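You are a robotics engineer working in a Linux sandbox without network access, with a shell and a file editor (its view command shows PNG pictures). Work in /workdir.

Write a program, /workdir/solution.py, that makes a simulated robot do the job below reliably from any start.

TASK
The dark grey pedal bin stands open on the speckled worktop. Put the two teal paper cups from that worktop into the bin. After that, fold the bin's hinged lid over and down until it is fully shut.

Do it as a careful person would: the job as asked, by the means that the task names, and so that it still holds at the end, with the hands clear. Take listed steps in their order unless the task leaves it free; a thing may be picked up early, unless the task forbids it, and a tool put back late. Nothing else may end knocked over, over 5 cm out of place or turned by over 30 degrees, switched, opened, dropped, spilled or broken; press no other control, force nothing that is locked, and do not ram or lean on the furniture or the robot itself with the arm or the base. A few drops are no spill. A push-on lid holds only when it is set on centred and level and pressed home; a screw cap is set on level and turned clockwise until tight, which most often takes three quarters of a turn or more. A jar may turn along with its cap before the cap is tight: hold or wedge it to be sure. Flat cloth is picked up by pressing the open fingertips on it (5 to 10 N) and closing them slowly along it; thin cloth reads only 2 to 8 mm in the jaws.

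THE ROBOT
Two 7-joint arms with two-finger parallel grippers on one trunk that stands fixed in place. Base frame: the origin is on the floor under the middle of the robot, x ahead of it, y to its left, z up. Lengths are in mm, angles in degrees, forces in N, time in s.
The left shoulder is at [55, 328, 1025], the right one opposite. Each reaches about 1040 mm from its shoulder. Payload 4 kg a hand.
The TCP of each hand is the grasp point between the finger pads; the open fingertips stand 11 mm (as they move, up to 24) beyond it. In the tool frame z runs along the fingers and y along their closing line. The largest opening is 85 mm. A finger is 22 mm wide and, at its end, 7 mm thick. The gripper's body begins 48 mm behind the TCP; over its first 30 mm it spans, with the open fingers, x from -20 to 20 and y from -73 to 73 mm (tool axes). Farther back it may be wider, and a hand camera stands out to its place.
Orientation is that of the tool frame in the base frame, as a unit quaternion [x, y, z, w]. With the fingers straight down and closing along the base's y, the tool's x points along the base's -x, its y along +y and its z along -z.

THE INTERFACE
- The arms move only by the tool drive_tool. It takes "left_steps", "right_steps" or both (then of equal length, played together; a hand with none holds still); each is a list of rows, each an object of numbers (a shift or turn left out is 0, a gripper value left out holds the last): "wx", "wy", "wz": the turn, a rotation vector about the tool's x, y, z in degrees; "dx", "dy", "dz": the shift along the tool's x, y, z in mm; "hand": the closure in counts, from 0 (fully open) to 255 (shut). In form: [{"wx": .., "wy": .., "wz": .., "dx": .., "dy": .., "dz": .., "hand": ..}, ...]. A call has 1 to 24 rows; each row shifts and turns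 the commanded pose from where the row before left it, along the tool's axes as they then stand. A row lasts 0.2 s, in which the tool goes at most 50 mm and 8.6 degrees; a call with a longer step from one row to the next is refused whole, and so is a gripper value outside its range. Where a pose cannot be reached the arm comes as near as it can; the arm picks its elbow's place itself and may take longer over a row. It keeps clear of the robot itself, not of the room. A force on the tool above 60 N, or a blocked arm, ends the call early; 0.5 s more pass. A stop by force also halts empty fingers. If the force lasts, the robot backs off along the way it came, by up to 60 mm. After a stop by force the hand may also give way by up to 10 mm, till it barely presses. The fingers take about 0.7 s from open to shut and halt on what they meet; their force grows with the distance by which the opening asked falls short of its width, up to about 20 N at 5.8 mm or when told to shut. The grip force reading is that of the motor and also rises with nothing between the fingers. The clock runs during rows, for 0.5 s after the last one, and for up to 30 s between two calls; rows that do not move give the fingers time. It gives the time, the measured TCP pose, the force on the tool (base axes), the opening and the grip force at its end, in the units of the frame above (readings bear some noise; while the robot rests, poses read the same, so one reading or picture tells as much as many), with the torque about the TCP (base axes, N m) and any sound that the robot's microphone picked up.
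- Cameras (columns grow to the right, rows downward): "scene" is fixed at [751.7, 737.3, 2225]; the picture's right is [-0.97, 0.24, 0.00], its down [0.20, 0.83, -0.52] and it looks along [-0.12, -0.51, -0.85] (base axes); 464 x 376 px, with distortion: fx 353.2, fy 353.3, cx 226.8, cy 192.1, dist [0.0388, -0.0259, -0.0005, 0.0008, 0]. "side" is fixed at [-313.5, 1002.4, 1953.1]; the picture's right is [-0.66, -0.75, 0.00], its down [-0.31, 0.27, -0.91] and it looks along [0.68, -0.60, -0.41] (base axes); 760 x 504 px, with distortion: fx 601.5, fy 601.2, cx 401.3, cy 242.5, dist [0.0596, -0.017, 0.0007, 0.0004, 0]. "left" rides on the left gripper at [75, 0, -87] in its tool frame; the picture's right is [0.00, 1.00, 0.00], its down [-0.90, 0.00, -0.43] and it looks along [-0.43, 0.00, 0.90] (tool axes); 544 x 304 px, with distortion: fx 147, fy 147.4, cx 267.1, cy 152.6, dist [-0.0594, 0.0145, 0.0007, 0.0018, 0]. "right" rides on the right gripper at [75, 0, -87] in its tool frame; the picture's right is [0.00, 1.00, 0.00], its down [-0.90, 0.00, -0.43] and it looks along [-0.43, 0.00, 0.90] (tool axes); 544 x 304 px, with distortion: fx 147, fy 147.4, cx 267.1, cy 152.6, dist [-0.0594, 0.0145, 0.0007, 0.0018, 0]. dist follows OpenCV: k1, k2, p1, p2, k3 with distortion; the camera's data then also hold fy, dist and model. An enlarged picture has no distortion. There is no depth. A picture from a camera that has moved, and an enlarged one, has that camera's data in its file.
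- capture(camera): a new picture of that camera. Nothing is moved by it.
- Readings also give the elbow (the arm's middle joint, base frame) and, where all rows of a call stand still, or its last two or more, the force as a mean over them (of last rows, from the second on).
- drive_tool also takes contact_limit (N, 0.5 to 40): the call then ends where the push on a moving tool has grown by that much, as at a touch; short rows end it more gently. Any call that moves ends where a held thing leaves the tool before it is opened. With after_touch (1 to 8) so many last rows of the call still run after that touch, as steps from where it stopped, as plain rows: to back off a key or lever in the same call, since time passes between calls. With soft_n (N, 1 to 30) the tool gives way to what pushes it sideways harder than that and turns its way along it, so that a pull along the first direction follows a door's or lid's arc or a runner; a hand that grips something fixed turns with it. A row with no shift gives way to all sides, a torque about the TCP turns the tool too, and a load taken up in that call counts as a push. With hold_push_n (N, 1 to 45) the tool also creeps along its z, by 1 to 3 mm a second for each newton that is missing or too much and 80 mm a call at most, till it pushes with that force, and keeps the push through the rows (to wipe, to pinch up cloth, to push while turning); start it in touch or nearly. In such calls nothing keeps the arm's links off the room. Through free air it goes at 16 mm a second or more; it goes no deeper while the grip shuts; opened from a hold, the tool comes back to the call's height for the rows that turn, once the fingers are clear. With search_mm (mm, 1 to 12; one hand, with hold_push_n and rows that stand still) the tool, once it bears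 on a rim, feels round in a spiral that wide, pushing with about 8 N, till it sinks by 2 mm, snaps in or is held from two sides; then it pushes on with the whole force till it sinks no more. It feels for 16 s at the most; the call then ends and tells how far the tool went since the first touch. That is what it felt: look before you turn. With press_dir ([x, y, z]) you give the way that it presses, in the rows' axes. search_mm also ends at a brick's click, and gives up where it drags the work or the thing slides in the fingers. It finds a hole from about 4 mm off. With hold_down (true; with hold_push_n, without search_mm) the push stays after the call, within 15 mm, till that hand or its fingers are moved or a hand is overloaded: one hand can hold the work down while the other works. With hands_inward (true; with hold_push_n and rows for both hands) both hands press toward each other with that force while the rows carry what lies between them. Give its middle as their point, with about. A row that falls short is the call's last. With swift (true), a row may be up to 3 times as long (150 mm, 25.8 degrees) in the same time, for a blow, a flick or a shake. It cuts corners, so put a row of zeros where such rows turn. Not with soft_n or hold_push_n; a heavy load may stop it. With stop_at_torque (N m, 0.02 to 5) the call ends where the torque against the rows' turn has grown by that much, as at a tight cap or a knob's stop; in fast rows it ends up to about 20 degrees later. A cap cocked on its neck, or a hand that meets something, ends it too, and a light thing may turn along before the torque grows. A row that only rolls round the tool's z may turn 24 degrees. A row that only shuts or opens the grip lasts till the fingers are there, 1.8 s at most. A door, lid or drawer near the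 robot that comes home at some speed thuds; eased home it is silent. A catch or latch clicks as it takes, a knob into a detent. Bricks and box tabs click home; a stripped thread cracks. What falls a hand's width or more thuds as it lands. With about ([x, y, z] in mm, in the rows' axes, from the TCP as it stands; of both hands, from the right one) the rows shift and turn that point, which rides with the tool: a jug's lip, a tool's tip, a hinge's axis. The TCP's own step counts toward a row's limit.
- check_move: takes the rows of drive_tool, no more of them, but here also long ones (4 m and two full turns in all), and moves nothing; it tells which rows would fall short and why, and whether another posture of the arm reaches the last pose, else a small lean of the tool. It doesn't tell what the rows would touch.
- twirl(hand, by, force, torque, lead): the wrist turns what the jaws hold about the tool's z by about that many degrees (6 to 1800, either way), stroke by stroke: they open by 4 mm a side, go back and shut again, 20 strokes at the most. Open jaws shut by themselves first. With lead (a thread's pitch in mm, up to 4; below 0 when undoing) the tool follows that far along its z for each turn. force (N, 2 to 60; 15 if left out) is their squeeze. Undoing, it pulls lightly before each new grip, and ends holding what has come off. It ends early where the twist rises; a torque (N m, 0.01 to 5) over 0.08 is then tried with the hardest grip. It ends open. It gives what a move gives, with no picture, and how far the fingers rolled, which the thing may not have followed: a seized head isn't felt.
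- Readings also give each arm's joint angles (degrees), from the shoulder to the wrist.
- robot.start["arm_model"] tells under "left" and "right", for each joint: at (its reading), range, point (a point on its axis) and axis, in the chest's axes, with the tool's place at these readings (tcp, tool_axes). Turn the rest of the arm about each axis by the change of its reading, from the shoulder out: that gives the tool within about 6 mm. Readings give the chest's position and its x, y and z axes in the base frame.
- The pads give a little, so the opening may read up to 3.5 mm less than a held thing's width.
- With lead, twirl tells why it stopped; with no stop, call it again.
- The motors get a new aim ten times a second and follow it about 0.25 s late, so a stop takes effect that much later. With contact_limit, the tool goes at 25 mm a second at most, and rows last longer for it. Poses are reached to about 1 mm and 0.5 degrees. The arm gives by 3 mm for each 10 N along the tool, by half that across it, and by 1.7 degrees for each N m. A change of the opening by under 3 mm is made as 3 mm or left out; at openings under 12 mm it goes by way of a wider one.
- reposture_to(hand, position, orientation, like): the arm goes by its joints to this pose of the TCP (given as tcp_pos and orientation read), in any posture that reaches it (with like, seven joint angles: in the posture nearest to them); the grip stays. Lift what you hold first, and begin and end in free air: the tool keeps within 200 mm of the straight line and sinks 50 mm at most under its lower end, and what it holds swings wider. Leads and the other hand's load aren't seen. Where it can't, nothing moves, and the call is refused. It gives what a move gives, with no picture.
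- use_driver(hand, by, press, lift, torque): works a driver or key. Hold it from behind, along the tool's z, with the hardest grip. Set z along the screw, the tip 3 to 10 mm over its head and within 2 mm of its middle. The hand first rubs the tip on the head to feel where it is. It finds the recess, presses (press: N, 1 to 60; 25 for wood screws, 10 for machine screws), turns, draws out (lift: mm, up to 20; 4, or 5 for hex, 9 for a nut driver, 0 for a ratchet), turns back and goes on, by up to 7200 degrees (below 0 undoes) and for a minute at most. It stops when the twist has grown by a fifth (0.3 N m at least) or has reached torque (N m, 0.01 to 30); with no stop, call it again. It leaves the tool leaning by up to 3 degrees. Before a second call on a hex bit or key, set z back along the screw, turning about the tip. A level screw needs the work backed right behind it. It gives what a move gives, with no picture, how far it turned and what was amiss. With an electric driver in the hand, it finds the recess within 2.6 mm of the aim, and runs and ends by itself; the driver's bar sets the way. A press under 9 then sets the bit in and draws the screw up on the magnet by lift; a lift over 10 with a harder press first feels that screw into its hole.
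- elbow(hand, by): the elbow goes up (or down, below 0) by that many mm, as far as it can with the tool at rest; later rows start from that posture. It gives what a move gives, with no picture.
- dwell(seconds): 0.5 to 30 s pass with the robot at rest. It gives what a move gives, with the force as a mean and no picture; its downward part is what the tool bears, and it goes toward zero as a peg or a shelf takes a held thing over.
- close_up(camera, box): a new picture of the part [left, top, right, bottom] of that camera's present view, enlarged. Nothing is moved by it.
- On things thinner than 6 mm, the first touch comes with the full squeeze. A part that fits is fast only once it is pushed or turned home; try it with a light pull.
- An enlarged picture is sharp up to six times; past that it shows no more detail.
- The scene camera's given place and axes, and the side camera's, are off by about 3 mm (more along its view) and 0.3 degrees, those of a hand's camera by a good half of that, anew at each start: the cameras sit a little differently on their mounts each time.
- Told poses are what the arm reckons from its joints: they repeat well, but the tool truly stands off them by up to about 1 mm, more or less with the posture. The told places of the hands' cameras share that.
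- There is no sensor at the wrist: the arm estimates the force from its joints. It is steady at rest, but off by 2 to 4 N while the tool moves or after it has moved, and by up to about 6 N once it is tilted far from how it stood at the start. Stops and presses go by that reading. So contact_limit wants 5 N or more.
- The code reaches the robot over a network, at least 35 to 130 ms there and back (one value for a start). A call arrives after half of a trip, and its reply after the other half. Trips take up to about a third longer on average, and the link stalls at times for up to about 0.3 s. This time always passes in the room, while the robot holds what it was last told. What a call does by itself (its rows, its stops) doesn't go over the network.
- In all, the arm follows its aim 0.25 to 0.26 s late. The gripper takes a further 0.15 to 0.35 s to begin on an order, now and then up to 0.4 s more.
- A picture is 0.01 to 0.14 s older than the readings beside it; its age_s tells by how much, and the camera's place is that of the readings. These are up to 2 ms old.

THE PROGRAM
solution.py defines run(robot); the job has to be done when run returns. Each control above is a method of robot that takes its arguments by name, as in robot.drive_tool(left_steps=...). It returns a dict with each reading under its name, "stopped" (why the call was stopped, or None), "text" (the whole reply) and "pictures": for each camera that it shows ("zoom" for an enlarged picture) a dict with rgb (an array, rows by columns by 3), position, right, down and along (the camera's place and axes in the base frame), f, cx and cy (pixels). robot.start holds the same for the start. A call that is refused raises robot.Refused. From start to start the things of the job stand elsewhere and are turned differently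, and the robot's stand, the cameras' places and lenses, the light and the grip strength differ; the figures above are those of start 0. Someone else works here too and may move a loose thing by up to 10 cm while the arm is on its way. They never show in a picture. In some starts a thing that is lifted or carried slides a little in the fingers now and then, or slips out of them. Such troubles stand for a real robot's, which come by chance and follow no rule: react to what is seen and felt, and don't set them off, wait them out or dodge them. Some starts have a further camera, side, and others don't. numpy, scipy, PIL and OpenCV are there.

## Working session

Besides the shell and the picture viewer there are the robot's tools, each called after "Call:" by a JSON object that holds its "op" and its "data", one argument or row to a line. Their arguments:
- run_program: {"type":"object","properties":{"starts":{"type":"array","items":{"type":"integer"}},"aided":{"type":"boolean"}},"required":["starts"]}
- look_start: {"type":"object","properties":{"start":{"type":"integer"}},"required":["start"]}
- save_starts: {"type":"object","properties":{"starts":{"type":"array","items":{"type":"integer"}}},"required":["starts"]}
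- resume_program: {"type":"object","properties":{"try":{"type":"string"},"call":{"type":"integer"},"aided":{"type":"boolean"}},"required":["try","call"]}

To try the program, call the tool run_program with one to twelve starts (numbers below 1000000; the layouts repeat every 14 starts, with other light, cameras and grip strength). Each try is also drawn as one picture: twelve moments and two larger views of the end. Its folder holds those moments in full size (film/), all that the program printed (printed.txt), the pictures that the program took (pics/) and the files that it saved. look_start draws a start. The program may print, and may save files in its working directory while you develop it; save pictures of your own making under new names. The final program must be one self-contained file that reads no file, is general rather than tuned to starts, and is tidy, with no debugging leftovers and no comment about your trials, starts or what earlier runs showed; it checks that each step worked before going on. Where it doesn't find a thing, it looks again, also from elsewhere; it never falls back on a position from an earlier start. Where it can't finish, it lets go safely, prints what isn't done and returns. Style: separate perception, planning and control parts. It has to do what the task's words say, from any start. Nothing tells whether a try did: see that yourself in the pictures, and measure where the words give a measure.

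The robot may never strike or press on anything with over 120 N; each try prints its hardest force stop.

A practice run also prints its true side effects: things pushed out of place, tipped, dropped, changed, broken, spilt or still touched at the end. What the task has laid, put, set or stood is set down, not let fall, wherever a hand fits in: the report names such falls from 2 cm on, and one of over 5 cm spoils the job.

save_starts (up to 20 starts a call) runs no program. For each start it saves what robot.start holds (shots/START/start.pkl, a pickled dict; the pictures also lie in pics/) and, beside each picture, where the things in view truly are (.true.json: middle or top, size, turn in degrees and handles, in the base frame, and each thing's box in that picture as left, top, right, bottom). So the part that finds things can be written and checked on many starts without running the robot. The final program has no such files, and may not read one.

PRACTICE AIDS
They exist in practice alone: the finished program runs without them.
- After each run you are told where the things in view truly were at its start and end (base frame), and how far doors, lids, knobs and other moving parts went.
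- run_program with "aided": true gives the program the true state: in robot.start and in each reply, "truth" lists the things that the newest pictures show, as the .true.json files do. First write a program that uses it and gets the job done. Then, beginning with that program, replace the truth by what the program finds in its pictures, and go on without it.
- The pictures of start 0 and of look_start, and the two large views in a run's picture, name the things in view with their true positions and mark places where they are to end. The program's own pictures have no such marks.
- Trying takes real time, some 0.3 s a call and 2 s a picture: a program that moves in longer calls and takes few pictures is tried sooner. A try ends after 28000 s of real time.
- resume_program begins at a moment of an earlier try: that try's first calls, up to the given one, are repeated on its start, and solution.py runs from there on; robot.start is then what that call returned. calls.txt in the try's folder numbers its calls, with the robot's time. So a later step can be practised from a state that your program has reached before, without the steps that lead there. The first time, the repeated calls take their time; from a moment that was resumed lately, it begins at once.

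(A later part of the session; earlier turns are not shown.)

```bash
cd /workdir; cat src/00_head.py src/10_see.py
```

```text
"""Put two paper cups into a pedal bin, then fold its lid shut.

Lengths are in mm, angles in degrees, places in the robot's base frame.
The file has four parts: shapes, perception, planning, and control with the job itself.
"""
import contextlib
import itertools
from dataclasses import dataclass, field, replace

import cv2
import numpy as np
from scipy import ndimage
from scipy.spatial.transform import Rotation

# ======================================================================================
# Shapes: what the things of the job measure, and small geometric helpers
# ======================================================================================

UP = np.array([0.0, 0.0, 1.0])
HANDS = ("left", "right")
CUP_COUNT = 2

WORKTOP_Z = 910.0
BIN_FLOOR_Z = WORKTOP_Z + 24.0
BIN_RIM_Z = WORKTOP_Z + 345.0
BIN_INNER, BIN_OUTER = 115.0, 125.0
PEDAL_BAR = (58.0, BIN_INNER)  # on the bin's floor, from the middle away from the hinge
HINGE_Z = BIN_RIM_Z + 4.0
LID_RADIUS, LID_UNDERSIDE = 123.5, -1.0
LID_OPEN, LID_AJAR, LID_SHUT = 94.0, 12.0, 3.0
LID_DOME = ([0.0, 50.0, 85.0, 112.0, LID_RADIUS], [38.0, 35.0, 29.0, 18.0, 9.0])  # radius, height
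TAB_END, TAB_HALF_WIDTH = 270.0, 36.0
CUP_HALF, CUP_FOOT, CUP_MOUTH, CUP_LIP = 39.0, 24.5, 34.0, 36.0
CUP_BAND = (-26.0, 21.0)  # the teal band, along the axis from the cup's middle
CUP_TAPER = np.degrees(np.arctan2(CUP_MOUTH - CUP_FOOT, 2 * CUP_HALF))
CUP_LEAN = np.degrees(np.arctan2(CUP_LIP - CUP_FOOT, 2 * CUP_HALF))  # of one on its side


def unit(v):
    v = np.asarray(v, float)
    return v / np.maximum(np.linalg.norm(v, axis=-1, keepdims=True), 1e-9)


def dot(a, b):
    return np.einsum("...i,...i->...", a, b)


def heading(azimuth):
    """The level unit vector(s) of an azimuth."""
    a = np.radians(azimuth)
    return np.stack([np.cos(a), np.sin(a), np.zeros_like(a)], -1)


def azimuth_of(v):
    return np.degrees(np.arctan2(v[..., 1], v[..., 0]))


def angle_between(a, b):
    return np.degrees(np.arccos(np.clip(dot(unit(a), unit(b)), -1, 1)))


def turn(axis, angle):
    return Rotation.from_rotvec(unit(axis) * angle, degrees=True).as_matrix()


def at_height(xy, z):
    xy = np.asarray(xy, float)[..., :2]
    return np.concatenate([xy, np.full_like(xy[..., :1], z)], -1)


def tool_frame(along, closing):
    """Tool axes as columns, from the fingers' direction and roughly their closing line."""
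    z = unit(along)
    x = unit(np.cross(closing, z))
    return np.stack([x, np.cross(z, x), z], -1)


def leaning_tool(azimuth, lean, camera_ahead=True):
    """Fingers down and leaning toward an azimuth, with a level closing line."""
    along = heading(azimuth) * np.sin(np.radians(lean)) - UP * np.cos(np.radians(lean))
    return tool_frame(along, heading(azimuth + (-90 if camera_ahead else 90)))


def cup_radius(along):
    return np.interp(along, [-CUP_HALF, CUP_HALF], [CUP_FOOT, CUP_MOUTH])


def cup_drop(axis_z):
    """How far a cup's lowest point lies under its middle, from its axis' upward part."""
    level = np.sqrt(np.maximum(1 - axis_z ** 2, 1e-6))
    return np.maximum(CUP_HALF * axis_z + CUP_FOOT * level, -CUP_HALF * axis_z + CUP_LIP * level)


@dataclass
class Cup:
    """A cup's middle and its axis from foot to mouth, in the base or in the tool frame."""
    middle: np.ndarray
    axis: np.ndarray

    def seen_from(self, position, axes):
        return Cup((self.middle - position) @ axes, self.axis @ axes)

    def carried_by(self, position, axes):
        return Cup(position + self.middle @ axes.T, self.axis @ axes.T)

    @property
    def standing(self):
        return self.axis[2] > 0.95

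    @property
    def lying(self):
        return abs(self.axis[2]) <= 0.95


@dataclass
class Bin:
    """The bin's place, the azimuth from its middle to the hinge, and the lid's angle."""
    xy: np.ndarray
    hinge: float
    lid: float = LID_OPEN

    @property
    def mouth(self):
        return at_height(self.xy, BIN_RIM_Z)

    @property
    def pivot(self):
        return at_height(self.xy, HINGE_Z) + BIN_OUTER * heading(self.hinge)

    def lid_axes(self, angle=None):
        """The lid's directions: from hinge to tab, along the hinge, and out of its dome."""
        a = np.radians(self.lid if angle is None else angle)[..., None]
        back = heading(self.hinge)
        return UP * np.sin(a) - back * np.cos(a), heading(self.hinge + 90), UP * np.cos(a) + back * np.sin(a)

    def lid_point(self, out, across, up, angle=None):
        a, b, c = self.lid_axes(angle)
        out, across, up = (np.asarray(v, float)[..., None] for v in (out, across, up))
        return self.pivot + out * a + across * b + up * c


# ======================================================================================
# Perception: known shapes fitted to calibrated pictures
# ======================================================================================

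CUP_SEEN, CUP_SEEN_IN_BIN = 0.5, 0.4  # the scores from which a fitted cup counts as seen
SPECKLED = 0.014  # the grain from which a surface counts as speckled


class Picture:
    """A picture with its camera's geometry."""

    def __init__(self, data, camera):
        self.camera = camera
        self.rgb = np.asarray(data["rgb"], np.float32)
        self.height, self.width = self.rgb.shape[:2]
        self.position = np.array(data["position"], float)
        self.axes = np.array([data["right"], data["down"], data["along"]], float).T
        self.focal = np.array([data["f"], data.get("fy") or data["f"]], float)
        self.centre = np.array([data["cx"], data["cy"]], float)
        self.dist = np.array(data["dist"] if data.get("dist") is not None else np.zeros(5), float)
        grey = self.rgb.mean(-1)
        self.planes = {("grey", 0): grey / np.percentile(grey, 80)}
        self.faint = 0.012  # the slope of brightness from which an edge counts

    def plane(self, name, blur=0.0):
        """A measure of each pixel, blurred over so many pixels."""
        blur = round(2 ** (round(2 * np.log2(blur)) / 2), 2) if blur > 0.3 else 0
        if (name, 0) not in self.planes:
            self.planes[name, 0] = getattr(self, name)().astype(np.float32)
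        if (name, blur) not in self.planes:
            self.planes[name, blur] = cv2.GaussianBlur(self.planes[name, 0], (0, 0), blur)
        return self.planes[name, blur]

    def teal(self):
        """How teal each pixel is, from 0 to 1, once the colour cast is taken out."""
        level = self.rgb.mean(-1)
        cast = np.median((self.rgb / (level[..., None] + 1))[self.plane("grey") > 0.5], 0)
        red, green, blue = np.moveaxis(self.rgb / cast, -1, 0)
        return np.clip(((np.minimum(green, blue) - red - 0.5 * np.abs(blue - green)) / (level + 15) - 0.04) / 0.3, 0, 1)

    def grain(self):
        """The strength of fine light grain without direction, as the worktop has; zero at edges and in the dark."""
        down, right = np.gradient(np.log(self.plane("grey", 1.0) + 0.1))
        a, b, c = (cv2.GaussianBlur(v, (0, 0), 3.0) for v in (down * down, right * right, down * right))
        spread = np.hypot(a - b, 2 * c)
        weak, strong = np.sqrt(np.maximum(a + b - spread, 0)), np.sqrt(a + b + spread)
        return cv2.medianBlur(weak * (strong < 2.2 * weak) * (self.plane("grey", 2.0) > 0.4), 5)

    def edges(self):
        """Twice the direction across the edge at each pixel, as a vector of length up to one."""
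        down, right = np.gradient(np.log(self.plane("grey", 1.0) + 0.1))
        doubled = np.stack([right * right - down * down, 2 * right * down], -1)
        return doubled / (right * right + down * down + self.faint ** 2)[..., None]

    def sample(self, name, pixels, blur=0.0):
        plane = self.plane(name, blur)
        values = [ndimage.map_coordinates(layer, [pixels[..., 1], pixels[..., 0]], order=1, mode="nearest")
                  for layer in np.moveaxis(np.atleast_3d(plane), -1, 0)]
        return np.stack(values, -1) if plane.ndim == 3 else values[0]

    def scale(self, point):
        """Pixels to a millimetre at a point."""
        return self.focal[0] / max((point - self.position) @ self.axes[:, 2], 60)

    def project(self, points):
        """Pixels of points, and whether they fall in the picture."""
        local = (points - self.position) @ self.axes
        depth = np.maximum(local[..., 2], 1e-3)
        x, y = np.clip(local[..., 0] / depth, -3, 3), np.clip(local[..., 1] / depth, -3, 3)
        k1, k2, p1, p2, k3 = self.dist
        r2 = x * x + y * y
        gain = 1 + r2 * (k1 + r2 * (k2 + r2 * k3))
        bent = [x * gain + 2 * p1 * x * y + p2 * (r2 + 2 * x * x), y * gain + p1 * (r2 + 2 * y * y) + 2 * p2 * x * y]
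        pixels = np.stack(bent, -1) * self.focal + self.centre
        size = np.array([self.width, self.height])
        widest = 1.5 * ((np.maximum(self.centre, size - self.centre) / self.focal) ** 2).sum()
        return pixels, (local[..., 2] > 20) & (r2 < widest) & ((pixels >= 1) & (pixels <= size - 2)).all(-1)

    def on_level(self, pixel, z):
        """The point at height z that a pixel shows, or None."""
        matrix = np.array([[self.focal[0], 0, self.centre[0]], [0, self.focal[1], self.centre[1]], [0, 0, 1]])
        ray = self.axes @ [*cv2.undistortPoints(np.array([[pixel]], float), matrix, self.dist)[0, 0], 1]
        return self.position + ray * (z - self.position[2]) / ray[2] if ray[2] < -0.05 and self.position[2] > z else None

    def box_round(self, point, radius):
        """The part of the picture that shows a ball round a point, or None."""
        directions = unit([d for d in itertools.product((-1, 0, 1), repeat=3) if any(d)])
        if not self.project(point)[1]:
            return None
        pixels = self.project(point + radius * directions)[0]
        low, high = np.maximum(pixels.min(0), 0), np.minimum(pixels.max(0), [self.width, self.height])
        return [int(v) for v in (*low, *np.ceil(high))] if (high - low).min() > 8 else None

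    def outline(self, loops):
        """Along the outline of stacked closed loops: pixels, outward normals, spacing, and presence in the picture."""
        pixels, inside = self.project(loops)
        first = pixels[..., 0, :, :]
        normals = (np.roll(first, -1, -2) - np.roll(first, 1, -2))[..., ::-1] * [0.5, -0.5]
        normals *= np.sign(dot(normals, first).sum(-1))[..., None, None]
        outermost = np.argmax(dot(pixels, normals[..., None, :, :]), -2)[..., None, :, None]
        pixels = np.take_along_axis(pixels, outermost, -3)[..., 0, :, :]
        return pixels, unit(normals), np.linalg.norm(normals, axis=-1), inside[..., 0, :]

    def step(self, name, pixels, normals, reach):
        """A measure just inside and just outside an outline."""
        return (self.sample(name, pixels + side * reach * normals, 0.6 * reach) for side in (-1, 1))

    def edge(self, pixels, normals, reach):
        """How well the picture's edges run along an outline, up to about 1."""
        doubled = np.stack([normals[..., 0] ** 2 - normals[..., 1] ** 2, 2 * normals[..., 0] * normals[..., 1]], -1)
        return dot(self.sample("edges", pixels, 0.6 * reach), doubled) * np.hypot(1, reach / 6)


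def climb(score, start, steps, rounds):
    """The best parameters near a start by pattern search; score takes them in rows."""
    best, steps = np.array(start, float), np.array(steps, float)
    moves = np.array(sorted(itertools.product((-1, 0, 1), repeat=len(best)), key=np.count_nonzero))[:60]
    for _ in range(8 * rounds):
        values = score(best + moves * steps)
        pick = np.argmax(values)
        best += moves[pick] * steps
        if pick == 0:
            steps, rounds = steps / 2, rounds - 1
            if not rounds:
                break
    return best, values[pick]


def peaks(values, places, spacing, count):
    """The places of the highest values, no two of them nearer than a spacing."""
    values, found = np.array(values, float), []
    while len(found) < count and values.max() > -np.inf:
        found.append(places[np.argmax(values)])
        values[np.linalg.norm(places - found[-1], axis=-1) < spacing] = -np.inf
    return found


def level_grid(xs, ys, z):
    return np.stack([*np.meshgrid(xs, ys, indexing="ij"), np.full((len(xs), len(ys)), z)], -1)


AROUND = heading(np.arange(0, 360, 7.5))


def behind_lid(points, eye, bin_):
    """Whether the lid hides points from an eye."""
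    out, _, up = (v[..., None, :] for v in bin_.lid_axes())
    middle = bin_.pivot[..., None, :] + LID_RADIUS * out
    near, far = dot(eye - middle, up), dot(points - middle, up)
    crossing = eye + (points - eye) * (near / np.where(near * far < 0, near - far, 1))[..., None]
    return (near * far < 0) & (np.linalg.norm(crossing - middle, axis=-1) < LID_RADIUS + 4)


def bin_evidence(picture, bin_, reach):
    """How well a picture shows a bin's mouth, foot and lid, each from 0 to 1. The bin may be a stack."""
    reach = max(reach * picture.scale(bin_.mouth.reshape(-1, 3)[0]), 0.9)
    mouth = bin_.mouth[..., None, :] + BIN_INNER * AROUND + UP
    pixels, normals, _, seen = picture.outline(mouth[..., None, :, :])
    inner, outer = picture.step("grey", pixels, normals, reach)
    seen &= ~behind_lid(mouth, picture.position, bin_) & (AROUND @ heading(bin_.hinge)[..., None] < 0.94)[..., 0]
    dark = np.exp(-(inner / 0.3) ** 2)
    parts = [seen * dark * np.tanh((outer - inner) / 0.3)]

    foot = at_height(bin_.xy, WORKTOP_Z + 4)[..., None, :] + BIN_OUTER * AROUND
    pixels, normals, _, seen = picture.outline(foot[..., None, :, :])
    inner, outer = picture.step("grey", pixels, normals, reach)
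    seen &= (dot(unit(picture.position - foot), AROUND) > 0.08) & ~behind_lid(foot, picture.position, bin_)
    parts.append(seen * np.tanh((outer - inner) / 0.6))

    out, across, up = (v[..., None, None, :] for v in bin_.lid_axes())
    radii, heights = np.array([[LID_RADIUS, *LID_DOME[0][:0:-1]], [LID_UNDERSIDE, *LID_DOME[1][:0:-1]]])[..., None, None]
    radial = AROUND[:, :1] * out + AROUND[:, 1:2] * across
    rings = bin_.pivot[..., None, None, :] + LID_RADIUS * out + heights * up + radii * radial
    pixels, normals, _, seen = picture.outline(rings)
    inner, outer = picture.step("grey", pixels, normals, reach)
    parts.append(seen * (AROUND[:, 0] > -0.9) * np.tanh(np.abs(outer - inner) / (0.15 * (outer + inner) + 0.03)))
    return np.stack([part.mean(-1) for part in parts], -1)


def bin_score(pictures, rows, lid, reach):
    """The fit to the pictures of bins given as rows of x, y and the hinge's azimuth; hand cameras count most."""
    bins = Bin(rows[:, :2], rows[:, 2], lid)
    weights = [(1.0 if picture.camera in HANDS else 0.15 if reach < 4 else 0.6) for picture in pictures]
    return sum(w * bin_evidence(picture, bins, reach) @ [1.0, 0.5, 0.4] for w, picture in zip(weights, pictures))


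def refine_bin(pictures, bin_):
    """The bin near a guess that fits the pictures best, and its score."""
    row, hinge_shows = [*bin_.xy, bin_.hinge], bin_.lid > LID_AJAR
    for reach, step, rounds in ((8, 6, 2), (4, 3, 2), (2, 1.2, 3)):
        steps = [step, step, hinge_shows * step / 2]
        row, score = climb(lambda rows: bin_score(pictures, rows, bin_.lid, reach), row, steps, rounds)
    return Bin(row[:2], row[2], bin_.lid), score


def find_bin(pictures):
    """The open bin, found by its black mouth, or None."""
    places = level_grid(np.arange(380, 1150, 12), np.arange(-950, 950, 12), BIN_RIM_Z).reshape(-1, 3)
    votes = 0
    for picture in pictures:
        (near, seen), (far, _) = (picture.project(places[:, None] + radius * AROUND[::2]) for radius in (102, 140))
        inner, outer = picture.sample("grey", near, 0.7), picture.sample("grey", far, 0.7)
        votes = votes + (seen * np.exp(-(inner / 0.12) ** 2) * np.clip((outer - inner) / 0.2, 0, 1)).mean(-1)
    fits = []
    for place in peaks(votes, places[:, :2], 60, 3):
        rows = np.array([[*place, hinge] for hinge in range(-180, 180, 4)])
        hinges = peaks(bin_score(pictures, rows, LID_OPEN, 8), rows[:, 2:], 15, 2)
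        fits += [refine_bin(pictures, Bin(place, hinge[0])) for hinge in hinges]
    best = max(fits, key=lambda fit: fit[1])[0]
    return best if max(bin_evidence(picture, best, 4)[0] for picture in pictures) > 0.2 else None


def fit_lid(pictures, bin_):
    """The bin with its lid at the angle that fits the pictures best; a nearly upright lid can only rest on its stop."""
    angles = np.linspace(0, LID_OPEN, 95)
    angle = angles[np.argmax(bin_score(pictures, np.tile([*bin_.xy, bin_.hinge], (len(angles), 1)), angles, 4))]
    return replace(bin_, lid=LID_OPEN if angle > LID_OPEN - 8 else angle)


def hidden_by_bin(points, eye, bin_):
    """Whether the bin or its lid hides points outside it from an eye."""
    toward = eye - points
    below_rim = np.clip((BIN_RIM_Z - points[..., 2]) / np.maximum(toward[..., 2], 1e-6), 0, 1)
    offset, toward = points[..., :2] - bin_.xy, toward[..., :2]
    nearest = offset + np.clip(-dot(offset, toward) / dot(toward, toward), 0, below_rim)[..., None] * toward
    return (np.linalg.norm(nearest, axis=-1) < BIN_OUTER + 6) | behind_lid(points[None], eye, bin_)[0]


def cup_evidence(picture, cup, reach, squash=np.eye(3)):
    """How well a picture shows a cup's teal band, its lip and its bottom, each up to about 1. The cup may be a stack."""
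    scale = picture.scale(cup.middle.reshape(-1, 3)[0])
    reach = max(reach * scale, 0.9)
    middle, axis = cup.middle[..., None, :], cup.axis[..., None, :]
    height = dot(picture.position - middle, axis)
    front = picture.position - middle - height[..., None] * axis
    distance = np.linalg.norm(front, axis=-1) + 1e-6
    facing = (cup_radius(0) + height * (CUP_MOUTH - CUP_FOOT) / (2 * CUP_HALF)) / distance

    def outline(along, radius, angle):
        radial = np.cos(angle)[..., None] * unit(front) + np.sin(angle)[..., None] * np.cross(axis, unit(front))
        points = middle + np.asarray(along)[..., None] * axis + np.asarray(radius)[..., None] * radial @ squash
        return picture.outline(points[..., None, :, :])

    corners, places = [0, 18, 25, 43, 50], np.arange(50)
    along = np.interp(places, corners, np.array(CUP_BAND)[[0, 0, 1, 1, 0]])
    angle = np.interp(places, corners, [-1, 1, 1, -1, -1]) * np.arccos(np.clip(facing, -1, 1))
    pixels, normals, spacing, seen = outline(along, cup_radius(along), angle)
    inner, outer = picture.step("teal", pixels, normals, reach)
    contrast = inner - outer - 0.4 * np.exp(-inner / 0.12)
    band = (seen * np.clip(4 - 4 * facing, 0, 1) * spacing * contrast).sum(-1) / (200 * scale)

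    angle = np.radians(azimuth_of(AROUND))
    pixels, normals, _, seen = outline(CUP_HALF - 1.5, CUP_LIP - 1, angle)
    lip = (seen * ((np.cos(angle) > facing) | (height > CUP_HALF)) * picture.edge(pixels, normals, reach)).mean(-1)

    pixels, normals, _, seen = outline(1.5 - CUP_HALF, CUP_FOOT, angle)
    share = 2 * CUP_HALF / np.maximum(height + CUP_HALF, 2 * CUP_HALF)
    through_mouth = np.hypot(share * distance + (1 - share) * CUP_FOOT * np.cos(angle), (1 - share) * CUP_FOOT * np.sin(angle))
    seen &= (np.cos(angle) > facing) | (height < -CUP_HALF) | (through_mouth < CUP_MOUTH)
    return np.stack([band, lip, (seen * picture.edge(pixels, normals, reach)).mean(-1)], -1)


def cup_score(pictures, cup, reach, squash=np.eye(3)):
    """The fit of cups to the pictures; the nearer a camera, the more it counts."""
    place = cup.middle.reshape(-1, 3)[0]
    weights = np.array([np.linalg.norm(picture.position - place) ** (-1.0 if reach > 4 else -2.0) for picture in pictures])
    weights /= weights.sum()
    return sum(w * cup_evidence(picture, cup, reach, squash) @ [1.0, 0.8, 0.4] for w, picture in zip(weights, pictures))


def resting_cups(rows, rise, floor):
    """Cups at rest from rows of x, y and azimuth, with their axis risen by an angle."""
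    axis = heading(rows[..., -1]) * np.cos(np.radians(rise)) + UP * np.sin(np.radians(rise))
    return Cup(at_height(rows, floor + cup_drop(axis.ravel()[2])), axis)


def fit_cup(pictures, near, spread, floor=WORKTOP_Z, others=()):
    """The resting cup that fits best round a place and apart from others, and its score.

    It may stand, lie or be upside down; it is taken to lean on something only where that fits clearly better.
    """
    def apart(points):
        return np.all([np.linalg.norm(points[..., :2] - other.middle[:2], axis=-1) > 48 for other in others], 0)

    steps = np.arange(-spread, spread + 1, 8.0)
    places = level_grid(near[0] + steps, near[1] + steps, 0).reshape(-1, 3)
    fits = []
    for rise, handicap in ((90, 0), (-90, 0), (CUP_LEAN, 0), (30, 0.15), (45, 0.15), (60, 0.15)):
        if handicap and max(score for _, score in fits) > 2 * CUP_SEEN:
            break
        rows = np.concatenate([places + [0, 0, azimuth] for azimuth in (range(0, 360, 30) if abs(rise) < 90 else [0])])
        values = cup_score(pictures, resting_cups(rows, rise, floor), 8) * apart(rows)
        for row in peaks(values, rows, 25, 3 if handicap or abs(rise) == 90 else 8):
            for reach, step in ((5, 4.0), (2.5, 2.0), (1.5, 0.8)):
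                row, _ = climb(lambda rows: cup_score(pictures, resting_cups(rows, rise, floor), reach),
                               row[:2 + (abs(rise) < 90)], [step, step, 2 * step][:2 + (abs(rise) < 90)], 2)
            cup = resting_cups(row, rise, floor)
            fits.append((cup, cup_score(pictures, cup, 2.5) * apart(row) - handicap))
    return max(fits, key=lambda fit: fit[1])


def teal_places(picture, floor=WORKTOP_Z):
    """Where cups would stand that made the teal spots of a picture, with each spot's area in square mm."""
    count, _, stats, middles = cv2.connectedComponentsWithStats((picture.plane("teal", 0.7) > 0.3).astype(np.uint8))
    for k in range(1, count):
        place = picture.on_level(middles[k], floor + CUP_HALF - 4)
        if place is not None and 250 < place[0] < 1300 and abs(place[1]) < 1200:
            area = stats[k, cv2.CC_STAT_AREA] / picture.scale(place) ** 2
            place = place + 22 * heading(azimuth_of(place - picture.position))
            if stats[k, cv2.CC_STAT_AREA] >= 3 and 60 < area < 12000:
                yield place, area


def is_teal_cup(pictures, cup):
    """Whether some picture shows a fitted cup's band and some its lip."""
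    band, lip, _ = np.max([cup_evidence(picture, cup, 2.5) for picture in pictures], 0)
    return band > 0.08 and lip > 0.35
```

```bash
cd /workdir; cat src/12_see.py src/20_plan.py
```

```text
def fit_held_cup(pictures, load, position, axes):
    """How a held cup sits in the jaws now; it counts as slid or swung only where that fits clearly better."""
    squash = axes @ np.diag([1, 1 if is_pinched(load) else 0.92, 1]) @ axes.T

    def slid(rows):
        swing = Rotation.from_rotvec(rows[..., 2:] * [0, 1, 0], degrees=True)
        return Cup(swing.apply(load.middle) + rows[..., :1] * [1, 0, 0] + rows[..., 1:2] * [0, 0, 1], swing.apply(load.axis))

    def score(rows, reach):
        return cup_score(pictures, slid(rows).carried_by(position, axes), reach, squash) - np.abs(rows) @ [0.004, 0.004, 0.003]

    rows = np.array(list(itertools.product(range(-12, 13, 4), range(-8, 25, 4), range(-40, 41, 8))), float)
    fits = []
    for row in [np.zeros(3), *peaks(score(rows, 3), rows, 12, 3)]:
        for reach in (3, 1.5):
            row, value = climb(lambda rows: score(rows, reach), row, [reach / 2, reach / 2, reach], 2)
        fits.append((row, value))
    row, value = max(fits, key=lambda fit: fit[1])
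    return slid(row) if value > max(0.5, score(np.zeros((1, 3)), 1.5)[0] + 0.15) else load


def at_pixels(mask, pixels):
    return ndimage.map_coordinates(mask, [pixels[..., 1], pixels[..., 0]], order=0) > 0


def covers_cup(picture, cup, pixels):
    """Which pixels show a cup."""
    front = np.cross(cup.axis, [0.6, 0.8, 0.01])
    radial = AROUND[:, :1] * unit(front) + AROUND[:, 1:2] * unit(np.cross(cup.axis, front))
    points = np.concatenate([cup.middle + side * (CUP_HALF + 5) * cup.axis + (radius + 9) * radial
                             for side, radius in ((1, CUP_LIP), (-1, CUP_FOOT))])
    mask = np.zeros((picture.height, picture.width), np.uint8)
    cv2.fillConvexPoly(mask, cv2.convexHull(np.round(picture.project(points)[0]).astype(np.int32)), 1)
    return at_pixels(mask, pixels)


def grain_round(picture, cups, bin_):
    """How grainy a picture shows the surface right round some cups."""
    ring = np.concatenate([at_height(cup.middle, WORKTOP_Z) + radius * AROUND for cup in cups for radius in (60, 75)])
    pixels, seen = picture.project(ring)
    seen &= ~hidden_by_bin(ring, picture.position, bin_) & ~np.any([covers_cup(picture, cup, pixels) for cup in cups], 0)
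    return np.percentile(picture.sample("grain", pixels[seen]), 65) if seen.sum() > 15 else 0.0


class Worktop:
    """Where the speckled worktop is bare, and how high other things on it may stand."""

    CELL = 10.0

    def __init__(self, pictures, bin_, cups):
        self.cells = level_grid(np.arange(200, 1300, self.CELL), np.arange(-1100, 1100, self.CELL), WORKTOP_Z)
        voxels = self.cells[:, :, None] + np.arange(16)[:, None] * self.CELL * UP
        seen, clear = np.zeros((2, *voxels.shape[:-1]), int)
        for picture in pictures:
            usual = grain_round(picture, cups, bin_)
            if usual > SPECKLED:
                speckled = cv2.medianBlur((picture.plane("grain") > max(0.4 * usual, 0.8 * SPECKLED)).astype(np.uint8), 9)
                pixels, inside = picture.project(voxels)
                inside[inside] = ~hidden_by_bin(voxels[inside], picture.position, bin_)
                shown = pixels[inside]
                seen += inside
                clear[inside] += np.any([at_pixels(speckled, shown), *(covers_cup(picture, cup, shown) for cup in cups)], 0)
        from_bin = np.linalg.norm(self.cells[..., :2] - bin_.xy, axis=-1)
        under_cups = np.any([np.linalg.norm(self.cells[..., :2] - cup.middle[:2], axis=-1) < 30 for cup in cups], 0)
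        parts, _ = ndimage.label(ndimage.binary_opening(clear[..., 0] > 0.6 * seen[..., 0], iterations=2) | under_cups)
        self.bare = np.isin(parts, parts[under_cups])
        extent = np.zeros(self.bare.shape, np.uint8)
        corners = np.argwhere(self.bare | (from_bin < BIN_OUTER))[:, ::-1]
        cv2.fillConvexPoly(extent, cv2.convexHull(corners.astype(np.int32)), 1)
        self.insets = self.CELL * (ndimage.distance_transform_edt(extent) - ndimage.distance_transform_edt(1 - extent))
        inland = (self.insets > 25) & (from_bin > BIN_OUTER + 12)
        standing = np.logical_and.accumulate((seen > 0) & (clear == 0), axis=-1) & inland[..., None]
        standing = ndimage.binary_opening(standing, np.ones((2, 2, 2)))
        standing[0, 0, 0] = True
        self.distances = self.CELL * ndimage.distance_transform_edt(~standing)

    def lookup(self, table, points):
        index = (points[..., :table.ndim] - self.cells[0, 0, :table.ndim]) / self.CELL
        return ndimage.map_coordinates(table, np.moveaxis(index[None], -1, 0), order=1, mode="nearest")[0]

    def free_points(self):
        """Places with room to stand a cup."""
        return self.cells[ndimage.distance_transform_edt(self.bare) * self.CELL >= 50][:, :2]

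    def inset(self, points):
        """How far places lie inside the worktop's edge."""
        return self.lookup(self.insets, points)

    def clutter(self, points):
        """How far points are from the other things on the worktop."""
        return self.lookup(self.distances, points) + np.maximum(points[..., 2] - WORKTOP_Z - 15 * self.CELL, 0)


class Eyes:
    """Takes the pictures and makes out the things in them."""

    def __init__(self, robot):
        self.robot = robot
        self.cameras = [camera for camera in (*HANDS, "scene", "side") if camera in robot.start["pictures"]]

    def views(self, cameras=None):
        return [Picture(self.robot.capture(camera=camera)["pictures"][camera], camera) for camera in cameras or self.cameras]

    def close_ups(self, views, point, radius, bin_=None):
        """Enlarged pictures round a point, from the three nearest views in which the bin does not hide it."""
        views = [view for view in views
                 if view.box_round(point, radius) and not (bin_ and hidden_by_bin(point, view.position, bin_))]
        views.sort(key=lambda view: np.linalg.norm(view.position - point))
        replies = [self.robot.close_up(camera=view.camera, box=view.box_round(point, radius)) for view in views[:3]]
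        return [Picture(reply["pictures"]["zoom"], view.camera) for reply, view in zip(replies, views)]

    def cups(self, views, bin_):
        """The cups on the worktop, and the close-ups that showed them."""
        spots = [spot for view in views for spot in teal_places(view) if np.linalg.norm(spot[0][:2] - bin_.xy) > BIN_OUTER + 10]
        support = [sum(min(area, 1500) for other, area in spots if np.linalg.norm(other - place) < 50) for place, _ in spots]
        fits, pictures = [], []
        for place in peaks(support, np.array([place for place, _ in spots]), 55, 5) if spots else ():
            zooms = self.close_ups(views, place, 170, bin_)
            cup, score = fit_cup(zooms, place, 32) if zooms else (None, 0)
            if (score > CUP_SEEN and is_teal_cup(zooms, cup)
                    and any(grain_round(zoom, [cup], bin_) > SPECKLED for zoom in zooms)
                    and all(np.linalg.norm(cup.middle - other.middle) > 45 for other, _ in fits)):
                fits.append((cup, score))
                pictures += zooms
        return [cup for cup, _ in sorted(fits, key=lambda fit: -fit[1])], pictures

    def cups_in_bin(self, camera, bin_, most):
        """The cups on the bin's floor, as a camera above it shows them. Only sharp edges count, as the floor has a glare."""
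        zooms = self.close_ups(self.views([camera]), at_height(bin_.xy, BIN_FLOOR_Z + CUP_HALF), 130)
        for zoom in zooms:
            zoom.faint = 0.025
        cups = []
        while zooms and len(cups) < most:
            cup, score = fit_cup(zooms, bin_.xy, 88, BIN_FLOOR_Z, cups)
            if score < CUP_SEEN_IN_BIN:
                break
            cups.append(cup)
        return cups


# ======================================================================================
# Planning: the arm as a chain of balls, the room as distances, paths by least squares
# ======================================================================================

OPEN_WIDTH = 85.0
PINCH_WIDTH = 30.0  # the jaws' opening before they shut on a cup's wall
HAND_CAMERA = np.array([75.0, 0.0, -87.0])  # in the tool frame
CHANCE = np.random.default_rng(0)
SLEEVE, FINGER, LOAD = 1, 2, 3  # kinds of ball besides the arm's own (0)


def fingertip(width):
    """How far the fingertips stand beyond the TCP."""
    return np.interp(width, [0, 30, 60, OPEN_WIDTH], [24.5, 23.5, 18.5, 11.0])


def is_pinched(load):
    """Whether a cup, given in the tool frame, is held by its wall rather than across."""
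    return abs(load.middle[1]) > 15


def loose_width(load):
    """The opening at which the jaws go round a cup without touching it."""
    return PINCH_WIDTH if is_pinched(load) else OPEN_WIDTH


def hand_balls(width, load):
    """Rows of x, y, z, radius and kind that cover the hand, in the tool frame."""
    tip, pad = fingertip(width), width / 2 + 7
    knuckle = np.interp(width, [0, OPEN_WIDTH], [34, 58])
    body = [(0, 0, z, 38.5) for z in range(-128, -265, -19)]
    body += [(0, -18, -80, 24), (0, 18, -80, 24), (82, 0, -104, 19), (52, 0, -118, 14),
             (-40, -8, -100, 16), (-40, 8, -100, 16), (-40, 0, -114, 18), (45, 0, -180, 20)]
    body += [(61, y, -156, 17) for y in (-32, 0, 32)]
    fingers = []
    for side in (-1, 1):
        body += [(0, side * 53, -86, 17), (0, side * (knuckle + 53) / 2, tip - 81, 17),
                 (0, side * knuckle, tip - 60, 17), (0, side * (pad + 1), tip - 47, 14)]
        fingers += [(x, side * pad, tip - back, 7.5) for x in (-4.5, 4.5) for back in (6, 18, 31)]
    rows = [(*b, SLEEVE) for b in body] + [(*b, FINGER) for b in fingers]
    if load is not None:
        rows += [(*(load.middle + s * load.axis), r, LOAD) for s, r in ((-18, 29), (2, 32), (22, 36))]
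    return np.array(rows, float)


class Arm:
    """Kinematics of one arm; every method takes any stack of postures."""

    def __init__(self, start, name):
        model = start["arm_model"][name]
        chest, axes = np.array(start["chest position"]), np.array(start["chest axes"]).T
        self.name = name
        self.zero = np.array(model["at"])
        self.low, self.high = np.array(model["range"]).T
        self.points = np.array(model["point"]) @ axes.T + chest
        self.axes = unit(np.array(model["axis"]) @ axes.T)
        self.skews = np.cross(np.eye(3), self.axes[:, None])
        self.tcp = axes @ model["tcp"] + chest
        self.tool_axes = Rotation.from_matrix(axes @ np.array(model["tool_axes"]).T).as_matrix()
        self.shoulder, elbow, wrist = self.points[[1, 3, 5]]
        self.span = np.linalg.norm(elbow - self.shoulder) + np.linalg.norm(wrist - elbow)
        self.hand_length = np.linalg.norm(self.tcp - wrist)
        balls = [(2, self.shoulder + (elbow - self.shoulder) * f, 54) for f in (0.3, 0.5, 0.7, 0.85)]
        balls += [(2, elbow, 70)]
        balls += [(3, elbow + (wrist - elbow) * f, r) for f, r in ((0.2, 56), (0.36, 47), (0.5, 41), (0.62, 39))]
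        for side in (-1, 1):
            wide = side * self.axes[5]
            balls += [(4, wrist + unit(elbow - wrist) * d + wide * w, 37) for d, w in ((88, 3), (58, 8), (29, 15), (0, 19))]
            balls += [(5, wrist + unit(self.tcp - wrist) * 26 + wide * 14, 37)]
        self.ball_links, self.ball_points, self.ball_radii = map(np.array, zip(*balls))

    def links(self, q):
        """Rotation and shift of each link from the model's posture."""
        a = np.radians(q - self.zero)[..., None, None]
        steps = np.eye(3) + np.sin(a) * self.skews + (1 - np.cos(a)) * (self.skews @ self.skews)
        offsets = self.points - np.einsum("...jab,jb->...ja", steps, self.points)
        rotations, shifts = [steps[..., 0, :, :]], [offsets[..., 0, :]]
        for j in range(1, 7):
            shifts.append(shifts[-1] + np.einsum("...ab,...b->...a", rotations[-1], offsets[..., j, :]))
            rotations.append(rotations[-1] @ steps[..., j, :, :])
        return np.stack(rotations, -3), np.stack(shifts, -2)

    def tool(self, q, links=None):
        rotations, shifts = links or self.links(q)
        return rotations[..., 6, :, :] @ self.tcp + shifts[..., 6, :], rotations[..., 6, :, :] @ self.tool_axes

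    def elbow(self, q):
        rotations, shifts = self.links(q)
        return rotations[..., 2, :, :] @ self.points[3] + shifts[..., 2, :]

    def jacobian(self, q):
        """The tool's pose and its rates per radian, with shifts in units of 300 mm."""
        rotations, shifts = links = self.links(q)
        position, axes = self.tool(q, links)
        joint_axes = np.einsum("...jab,jb->...ja", rotations, self.axes)
        joint_points = np.einsum("...jab,jb->...ja", rotations, self.points) + shifts
        linear = np.cross(joint_axes, position[..., None, :] - joint_points) / 300
        return position, axes, np.swapaxes(np.concatenate([linear, joint_axes], -1), -1, -2)

    def solve(self, q, position, axes, rounds=40):
        """Postures for tool poses by least joint motion from q, and whether they got there."""
        q = np.array(np.broadcast_arrays(q, position[..., :1])[0], float)
        for _ in range(rounds):
            now, now_axes, jacobian = self.jacobian(q)
            twist = Rotation.from_matrix((axes @ np.swapaxes(now_axes, -1, -2)).reshape(-1, 3, 3)).as_rotvec()
            error = np.concatenate([(position - now) / 300, twist.reshape(now.shape)], -1)
            miss = np.linalg.norm(error, axis=-1)
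            if miss.max() < 2e-4:
                break
            gram = jacobian @ np.swapaxes(jacobian, -1, -2) + (1e-4 + 0.02 * miss[..., None, None] ** 2) * np.eye(6)
            step = np.degrees(np.einsum("...ij,...i->...j", jacobian, np.linalg.solve(gram, error[..., None])[..., 0]))
            step *= np.minimum(1, 25 / np.maximum(np.abs(step).max(-1, keepdims=True), 1e-9))
            q = np.clip(q + step, self.low + 4, self.high - 4)
        return q, miss < 3e-3

    def seeds(self, position, axes):
        """Rough elbow-up postures for tool poses, one per swivel and way of folding the shoulder."""
        wrist = position - axes[..., 2] * self.hand_length
        bearing = azimuth_of(wrist - self.shoulder)[..., None] * self.axes[0, 2]
        patterns = np.array([[-150, -35, -40, 60, -20, 75, 0], [-120, -35, -80, 60, -45, 75, 0],
                             [-30, 35, -140, 60, 20, 75, 0], [30, 35, 140, 60, -20, 75, 0],
                             [150, -35, 40, 60, 20, 75, 0]], float)
        q = np.array(np.broadcast_arrays(patterns, bearing[..., None])[0])
        q[..., 0] = np.clip(q[..., 0] + bearing, self.low[0] + 10, self.high[0] - 10)
        now = self.tool(q)[1]
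        wanted = axes[..., None, :, 0]
        roll = np.degrees(np.arctan2(dot(wanted, now[..., 1]), dot(wanted, now[..., 0])))
        q[..., 6] = np.clip(roll * np.sign(self.axes[6] @ self.tool_axes[:, 2]), -165, 165)
        return q

    def postures(self, position, axes):
        """Several postures for each tool pose, and which of them reach it."""
        return self.solve(self.seeds(position, axes), position[..., None, :], axes[..., None, :, :])

    def strain(self, q):
        """By how many degrees a posture is uncomfortably near each joint's ends and each singularity."""
        ends = np.minimum(q - self.low, self.high - q) - [18, 18, 18, 18, 22, 26, 22]
        singular = np.hypot(q[..., [1, 5]], np.abs(q[..., [2, 4]]) - 90) - 35
        return np.maximum(0, -np.concatenate([ends, singular], -1))


class Body:
    """An arm with its hand at some opening and, maybe, a cup in it."""

    def __init__(self, arm, width=OPEN_WIDTH, load=None):
        self.arm, self.load = arm, load
        hand = hand_balls(width, load)
        self.offsets = hand[:, :3]
        self.radii = np.r_[arm.ball_radii, hand[:, 3]]
        self.kinds = np.r_[np.zeros(len(arm.ball_radii)), hand[:, 4]]

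    def place(self, q):
        """The balls' middles, and the tool's position and axes."""
        arm = self.arm
        rotations, shifts = links = arm.links(q)
        position, axes = arm.tool(q, links)
        limbs = np.einsum("...jab,jb->...ja", rotations[..., arm.ball_links, :, :], arm.ball_points)
        hand = position[..., None, :] + self.offsets @ np.swapaxes(axes, -1, -2)
        return np.concatenate([limbs + shifts[..., arm.ball_links, :], hand], -2), position, axes


def corner(a, b):
    """Signed distance to the region where both of two square-set distances are negative."""
    return np.hypot(np.maximum(a, 0), np.maximum(b, 0)) + np.minimum(np.maximum(a, b), 0)


def lid_distance(points, bin_, angle=None):
    out, across, up = (dot(points - bin_.pivot, v[..., None, :]) for v in bin_.lid_axes(angle))
    radius = np.hypot(out - LID_RADIUS, across)
    disc = corner(radius - LID_RADIUS, np.maximum(LID_UNDERSIDE - up, up - np.interp(radius, *LID_DOME)))
    plan = corner(np.abs(across) - TAB_HALF_WIDTH, np.abs(out - TAB_END + 20) - 20)
    return np.minimum(disc, corner(plan, np.abs(up - 2) - 4))


def cup_distance(points, cup):
    along = (points - cup.middle) @ cup.axis
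    radius = np.sqrt(np.maximum(dot(points - cup.middle, points - cup.middle) - along ** 2, 0))
    return corner(radius - cup_radius(along) - 2, np.abs(along) - CUP_HALF)


@dataclass
class Room:
    """All that an arm has to keep clear of."""
    bin: Bin = None
    cups: list = field(default_factory=list)
    clutter: object = None  # maps points to their distance from things on the worktop
    other_arm: tuple = None  # middles and radii of its balls

    def bin_gaps(self, body, points, hollow=False):
        radius = np.linalg.norm(points[..., :2] - self.bin.xy, axis=-1)
        wall = np.maximum(radius - BIN_OUTER, BIN_INNER - radius) if hollow else radius - BIN_OUTER
        hinge = np.clip((points - self.bin.pivot) @ heading(self.bin.hinge + 90), -30, 30)
        block = np.linalg.norm(points - self.bin.lid_point(0, hinge, 0) + 3 * UP, axis=-1) - 14
        return np.minimum(corner(wall, points[..., 2] - BIN_RIM_Z), block) - body.radii

    def robot_gaps(self, body, points):
        front, side = np.where(body.kinds > 0, 90, -40), np.where(body.kinds > 0, 400, 140)
        gaps = corner(points[..., 0] - front, np.abs(points[..., 1]) - side)
        if self.other_arm is not None:
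            middles, radii = self.other_arm
            squares = dot(points, points)[..., None] - 2 * points @ middles.T + dot(middles, middles)
            gaps = np.minimum(gaps, (np.sqrt(np.maximum(squares, 0)) - radii).min(-1) - 25)
        return gaps - body.radii

    def gaps(self, body, points, hollow=False):
        """Each ball's clearance from each kind of obstacle, side by side."""
        floor = BIN_FLOOR_Z if hollow else WORKTOP_Z
        gaps = [np.where(body.kinds == LOAD, 999, points[..., 2] - floor - body.radii), self.robot_gaps(body, points)]
        if self.bin is not None:
            gaps += [self.bin_gaps(body, points, hollow), lid_distance(points, self.bin) - body.radii]
        if self.cups:
            gaps.append(np.min([cup_distance(points, cup) for cup in self.cups], 0) - body.radii)
        if self.clutter is not None and not hollow:
            gaps.append(self.clutter(points) - body.radii)
        return np.concatenate(gaps, -1)

    def clearance(self, body, q, hollow=False):
        return self.gaps(body, body.place(q)[0], hollow).min(-1)


def shortfall(value, wanted):
    return np.maximum(0, wanted - value)


def between(path, step=2.0):
    """A joint path with postures put in so that no joint moves more than a step at a time."""
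    parts = [np.linspace(a, b, int(np.abs(b - a).max() / step) + 2)[1:] for a, b in zip(path, path[1:])]
    return np.concatenate([path[:1], *parts])


def relax(arm, path, residuals, pinned=False, tension=0.1, swivel=0.0, rounds=40):
    """Least squares over a joint path: residuals at each posture, plus smoothness.

    swivel penalises motion that leaves the tool in place, which rows cannot command.
    Gives the path and its cost.
    """
    count = len(path)
    first = np.kron(np.diff(np.eye(count), axis=0), np.eye(7))
    second = np.kron(np.diff(np.eye(count), 2, axis=0), np.eye(7))
    smooth = tension ** 2 * (first.T @ first + 4 * second.T @ second)
    free = slice(7, -7) if pinned else slice(None)
    nudges = np.vstack([np.zeros(7), 0.02 * np.eye(7)])[:, None]

    def stiffness(q):
        if not swivel:
            return smooth
        idle = np.linalg.svd(arm.jacobian((q[1:] + q[:-1]) / 2)[2])[2][:, -1]
        drift = swivel * np.einsum("kj,kjn->kn", idle, first.reshape(count - 1, 7, -1))
        return smooth + drift.T @ drift

    def cost(q, matrix):
        return (residuals(q) ** 2).sum() + q.ravel() @ matrix @ q.ravel()

    damping, value = 0.05, np.inf
    for _ in range(rounds):
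        matrix = stiffness(path)
        probes = residuals(path + nudges)
        slopes = np.moveaxis(probes[1:] - probes[0], 0, 1) / 0.02
        normal = matrix.copy()
        for k, block in enumerate(slopes @ np.swapaxes(slopes, 1, 2)):
            normal[7 * k:7 * k + 7, 7 * k:7 * k + 7] += block
        gradient = np.einsum("kjr,kr->kj", slopes, probes[0]).ravel() + matrix @ path.ravel()
        before = value = (probes[0] ** 2).sum() + path.ravel() @ matrix @ path.ravel()
        for _ in range(8):
            step = np.zeros(7 * count)
            step[free] = np.linalg.solve((normal + damping * np.eye(7 * count))[free, free], -gradient[free])
            trial = np.clip(path + step.reshape(-1, 7), arm.low, arm.high)
            trial_cost = cost(trial, matrix)
            if trial_cost < before:
                path, value, damping = trial, trial_cost, damping / 3
                break
            damping = max(damping * 5, 0.01)
        if before - value < 1e-3 * before:
            break
    return path, value


def plan_transfer(body, room, start, goal, home, over_worktop=None):
    """A clear joint path between two postures, or None. A load is kept level and over the worktop."""
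    arm = body.arm
    ends = room.gaps(body, body.place(np.array([start, goal]))[0])
    share = np.linspace(0, 1, 25)[:, None]
    wanted = np.minimum(45, np.minimum(ends[0] + 200 * share, ends[1] + 200 * share[::-1]))
    needed = np.minimum(18, ends.min(0) - 4)

    def residuals(q):
        points, position, axes = body.place(q)
        gaps = room.gaps(body, points)
        parts = [0.3 * shortfall(gaps, wanted), shortfall(gaps, wanted - 18), 0.2 * arm.strain(q)]
        if body.load is not None:
            parts.append(0.2 * shortfall(60, angle_between(axes[..., 2], -UP) - 15)[..., None])
            parts.append(0.04 * np.clip(60 - over_worktop(position), 0, 250)[..., None])
        return np.concatenate(parts, -1)

    def bent(bends):
        """Paths that leave the straight one by so much at a third and at two thirds of the way."""
        weights = np.maximum(0, 1 - np.abs(3 * share - [1, 2]))
        return np.clip(start + share * (goal - start) + weights @ bends, arm.low + 10, arm.high - 10)

    def guesses():
        yield bent(np.zeros((2, 7)))
        for toward_home in (0.0, 0.4, 0.8) * 2:
            bends, spread = np.tile(toward_home * (home - (start + goal) / 2), (2, 1)), 16.0
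            for _ in range(4):
                trials = bends + spread * (CHANCE.normal(size=(50, 1, 7)) + 0.6 * CHANCE.normal(size=(50, 2, 7)))
                paths = bent(trials)
                costs = (residuals(paths) ** 2).sum((1, 2)) + 0.06 * (np.diff(paths, axis=1) ** 2).sum((1, 2))
                bends, spread = trials[np.argsort(costs)[:5]].mean(0), 0.7 * spread
            yield bent(bends)

    for path in guesses():
        path[[0, -1]] = start, goal
        path, _ = relax(arm, path, residuals, pinned=True, tension=0.25)
        if (room.gaps(body, body.place(between(path))[0]) >= needed).all():
            return path
    return None


@dataclass
class Lowering:
    """A joint path that takes a held cup from above the bin's mouth to its floor."""
    path: np.ndarray
    cost: float
    clearance: float
    fall: float
    tilt: float

    @property
    def good(self):
        return self.clearance > 10 and self.fall < 8 and self.tilt < 29

    @property
    def possible(self):
        return self.clearance > 4 and self.fall < 18


def resting_tilt(axis_z):
    """The angle between a cup's axis and the nearest way it can rest."""
    angle = np.degrees(np.arccos(np.clip(axis_z, -1, 1)))
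    return np.minimum(np.minimum(angle, 180 - angle), np.abs(angle - 90 + CUP_LEAN))


def plan_lowering(arm, load, room, leave_room, guess=None):
    """The best way found to set a held cup on the bin's floor; leave_room keeps it off the middle."""
    body = Body(arm, loose_width(load), load)
    bin_ = room.bin
    front = -heading(bin_.hinge)[:2]
    heights = np.linspace(BIN_RIM_Z + 35, BIN_FLOOR_Z + 2, 21)
    last = np.arange(len(heights)) == len(heights) - 1

    def cup_state(position, axes):
        middle, axis_z = position + axes @ load.middle, axes[..., 2, :] @ load.axis
        return middle[..., 2] - cup_drop(axis_z) - heights, middle[..., :2] - bin_.xy, resting_tilt(axis_z)

    def residuals(q):
        points, position, axes = body.place(q)
        high, place, tilt = cup_state(position, axes)
        offset = np.linalg.norm(place, axis=-1)
        from_bar = np.linalg.norm(place - np.clip(place @ front, *PEDAL_BAR)[..., None] * front, axis=-1)
        gaps = room.gaps(body, points, hollow=True)
        task = [np.where(high < 0, 3, 0.8) * high, 0.3 * shortfall(60, offset),
                last * shortfall(offset, 44 * leave_room),
                last * 0.5 * shortfall(from_bar, 40), last * 0.45 * shortfall(6, tilt)]
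        return np.concatenate([0.12 * shortfall(gaps, 26), 0.7 * shortfall(gaps, 15), 0.12 * arm.strain(q),
                               0.5 * shortfall(q[..., 3:4], 16), np.stack(task, -1)], -1)

    def polish(path, rounds):
        path, cost = relax(arm, path, residuals, tension=0.16, swivel=1.0, rounds=rounds)
        high, _, tilt = cup_state(*arm.tool(path))
        clearance = room.clearance(body, between(path, 1.0), True).min()
        return Lowering(path, cost + 2 * shortfall(clearance, 13) ** 2, clearance, high[-1] + 2, tilt[-1])

    guesses = [guess] if guess is not None else lowering_guesses(body, room, heights, residuals)
    drafts = sorted((polish(path, 8) for path in guesses), key=lambda plan: plan.cost)
    return min((polish(plan.path, 60) for plan in drafts[:4]), key=lambda plan: plan.cost, default=None)


def spare_depth(body, room, q):
    """How much farther a hand in the bin can sink from a posture, should its cup not be down yet."""
    position, axes = body.arm.tool(q)
    depths = np.arange(0, 19, 3.0)
    postures, reached = body.arm.solve(q, position - depths[:, None] * UP, axes)
    clear = reached & (postures[:, 3] > 12) & (room.clearance(body, postures, True) > 5)
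    return depths[np.logical_and.accumulate(clear)].max(initial=0.0)


def lowering_guesses(body, room, heights, residuals):
    """First paths to improve on: for each side of the floor and roll of the hand, the best posture."""
    arm, load = body.arm, body.load
    bearing = azimuth_of(room.bin.mouth - arm.shoulder)
    depth = np.linspace(0, 1, len(heights))
    positions, frames = [], []
    for roll, side, low_lean in ((0, 0, 20), (0, 180, 5), (0, 90, 12), (0, -90, 12), (70, 90, 12),
                                 (-70, -90, 12), (180, 0, 12), (130, 45, 12), (-130, -45, 12)):
        leans = np.interp(depth, [0, 0.5, 1], [48, 20, low_lean])
        axes = np.array([leaning_tool(bearing, lean) @ turn(UP, roll) for lean in leans])
        middles = at_height(room.bin.xy, 0) + np.outer(40 * depth ** 2, heading(bearing + side))
        middles[:, 2] = heights + cup_drop(axes[:, 2] @ load.axis)
        positions.append(middles - axes @ load.middle)
        frames.append(axes)
    positions, frames = np.array(positions), np.array(frames)
    steps = [arm.postures(positions[:, -1], frames[:, -1])[0]]
    for k in range(len(heights) - 2, -1, -1):
        steps.append(arm.solve(steps[-1], positions[:, k, None], frames[:, k, None], rounds=8)[0])
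    paths = np.stack(steps[::-1], -2)
    costs = (residuals(paths) ** 2).sum((-1, -2)) + 0.05 * (np.diff(paths, axis=-2) ** 2).sum((-1, -2))
    return [options[np.argmin(cost)] for options, cost in zip(paths, costs)]
```

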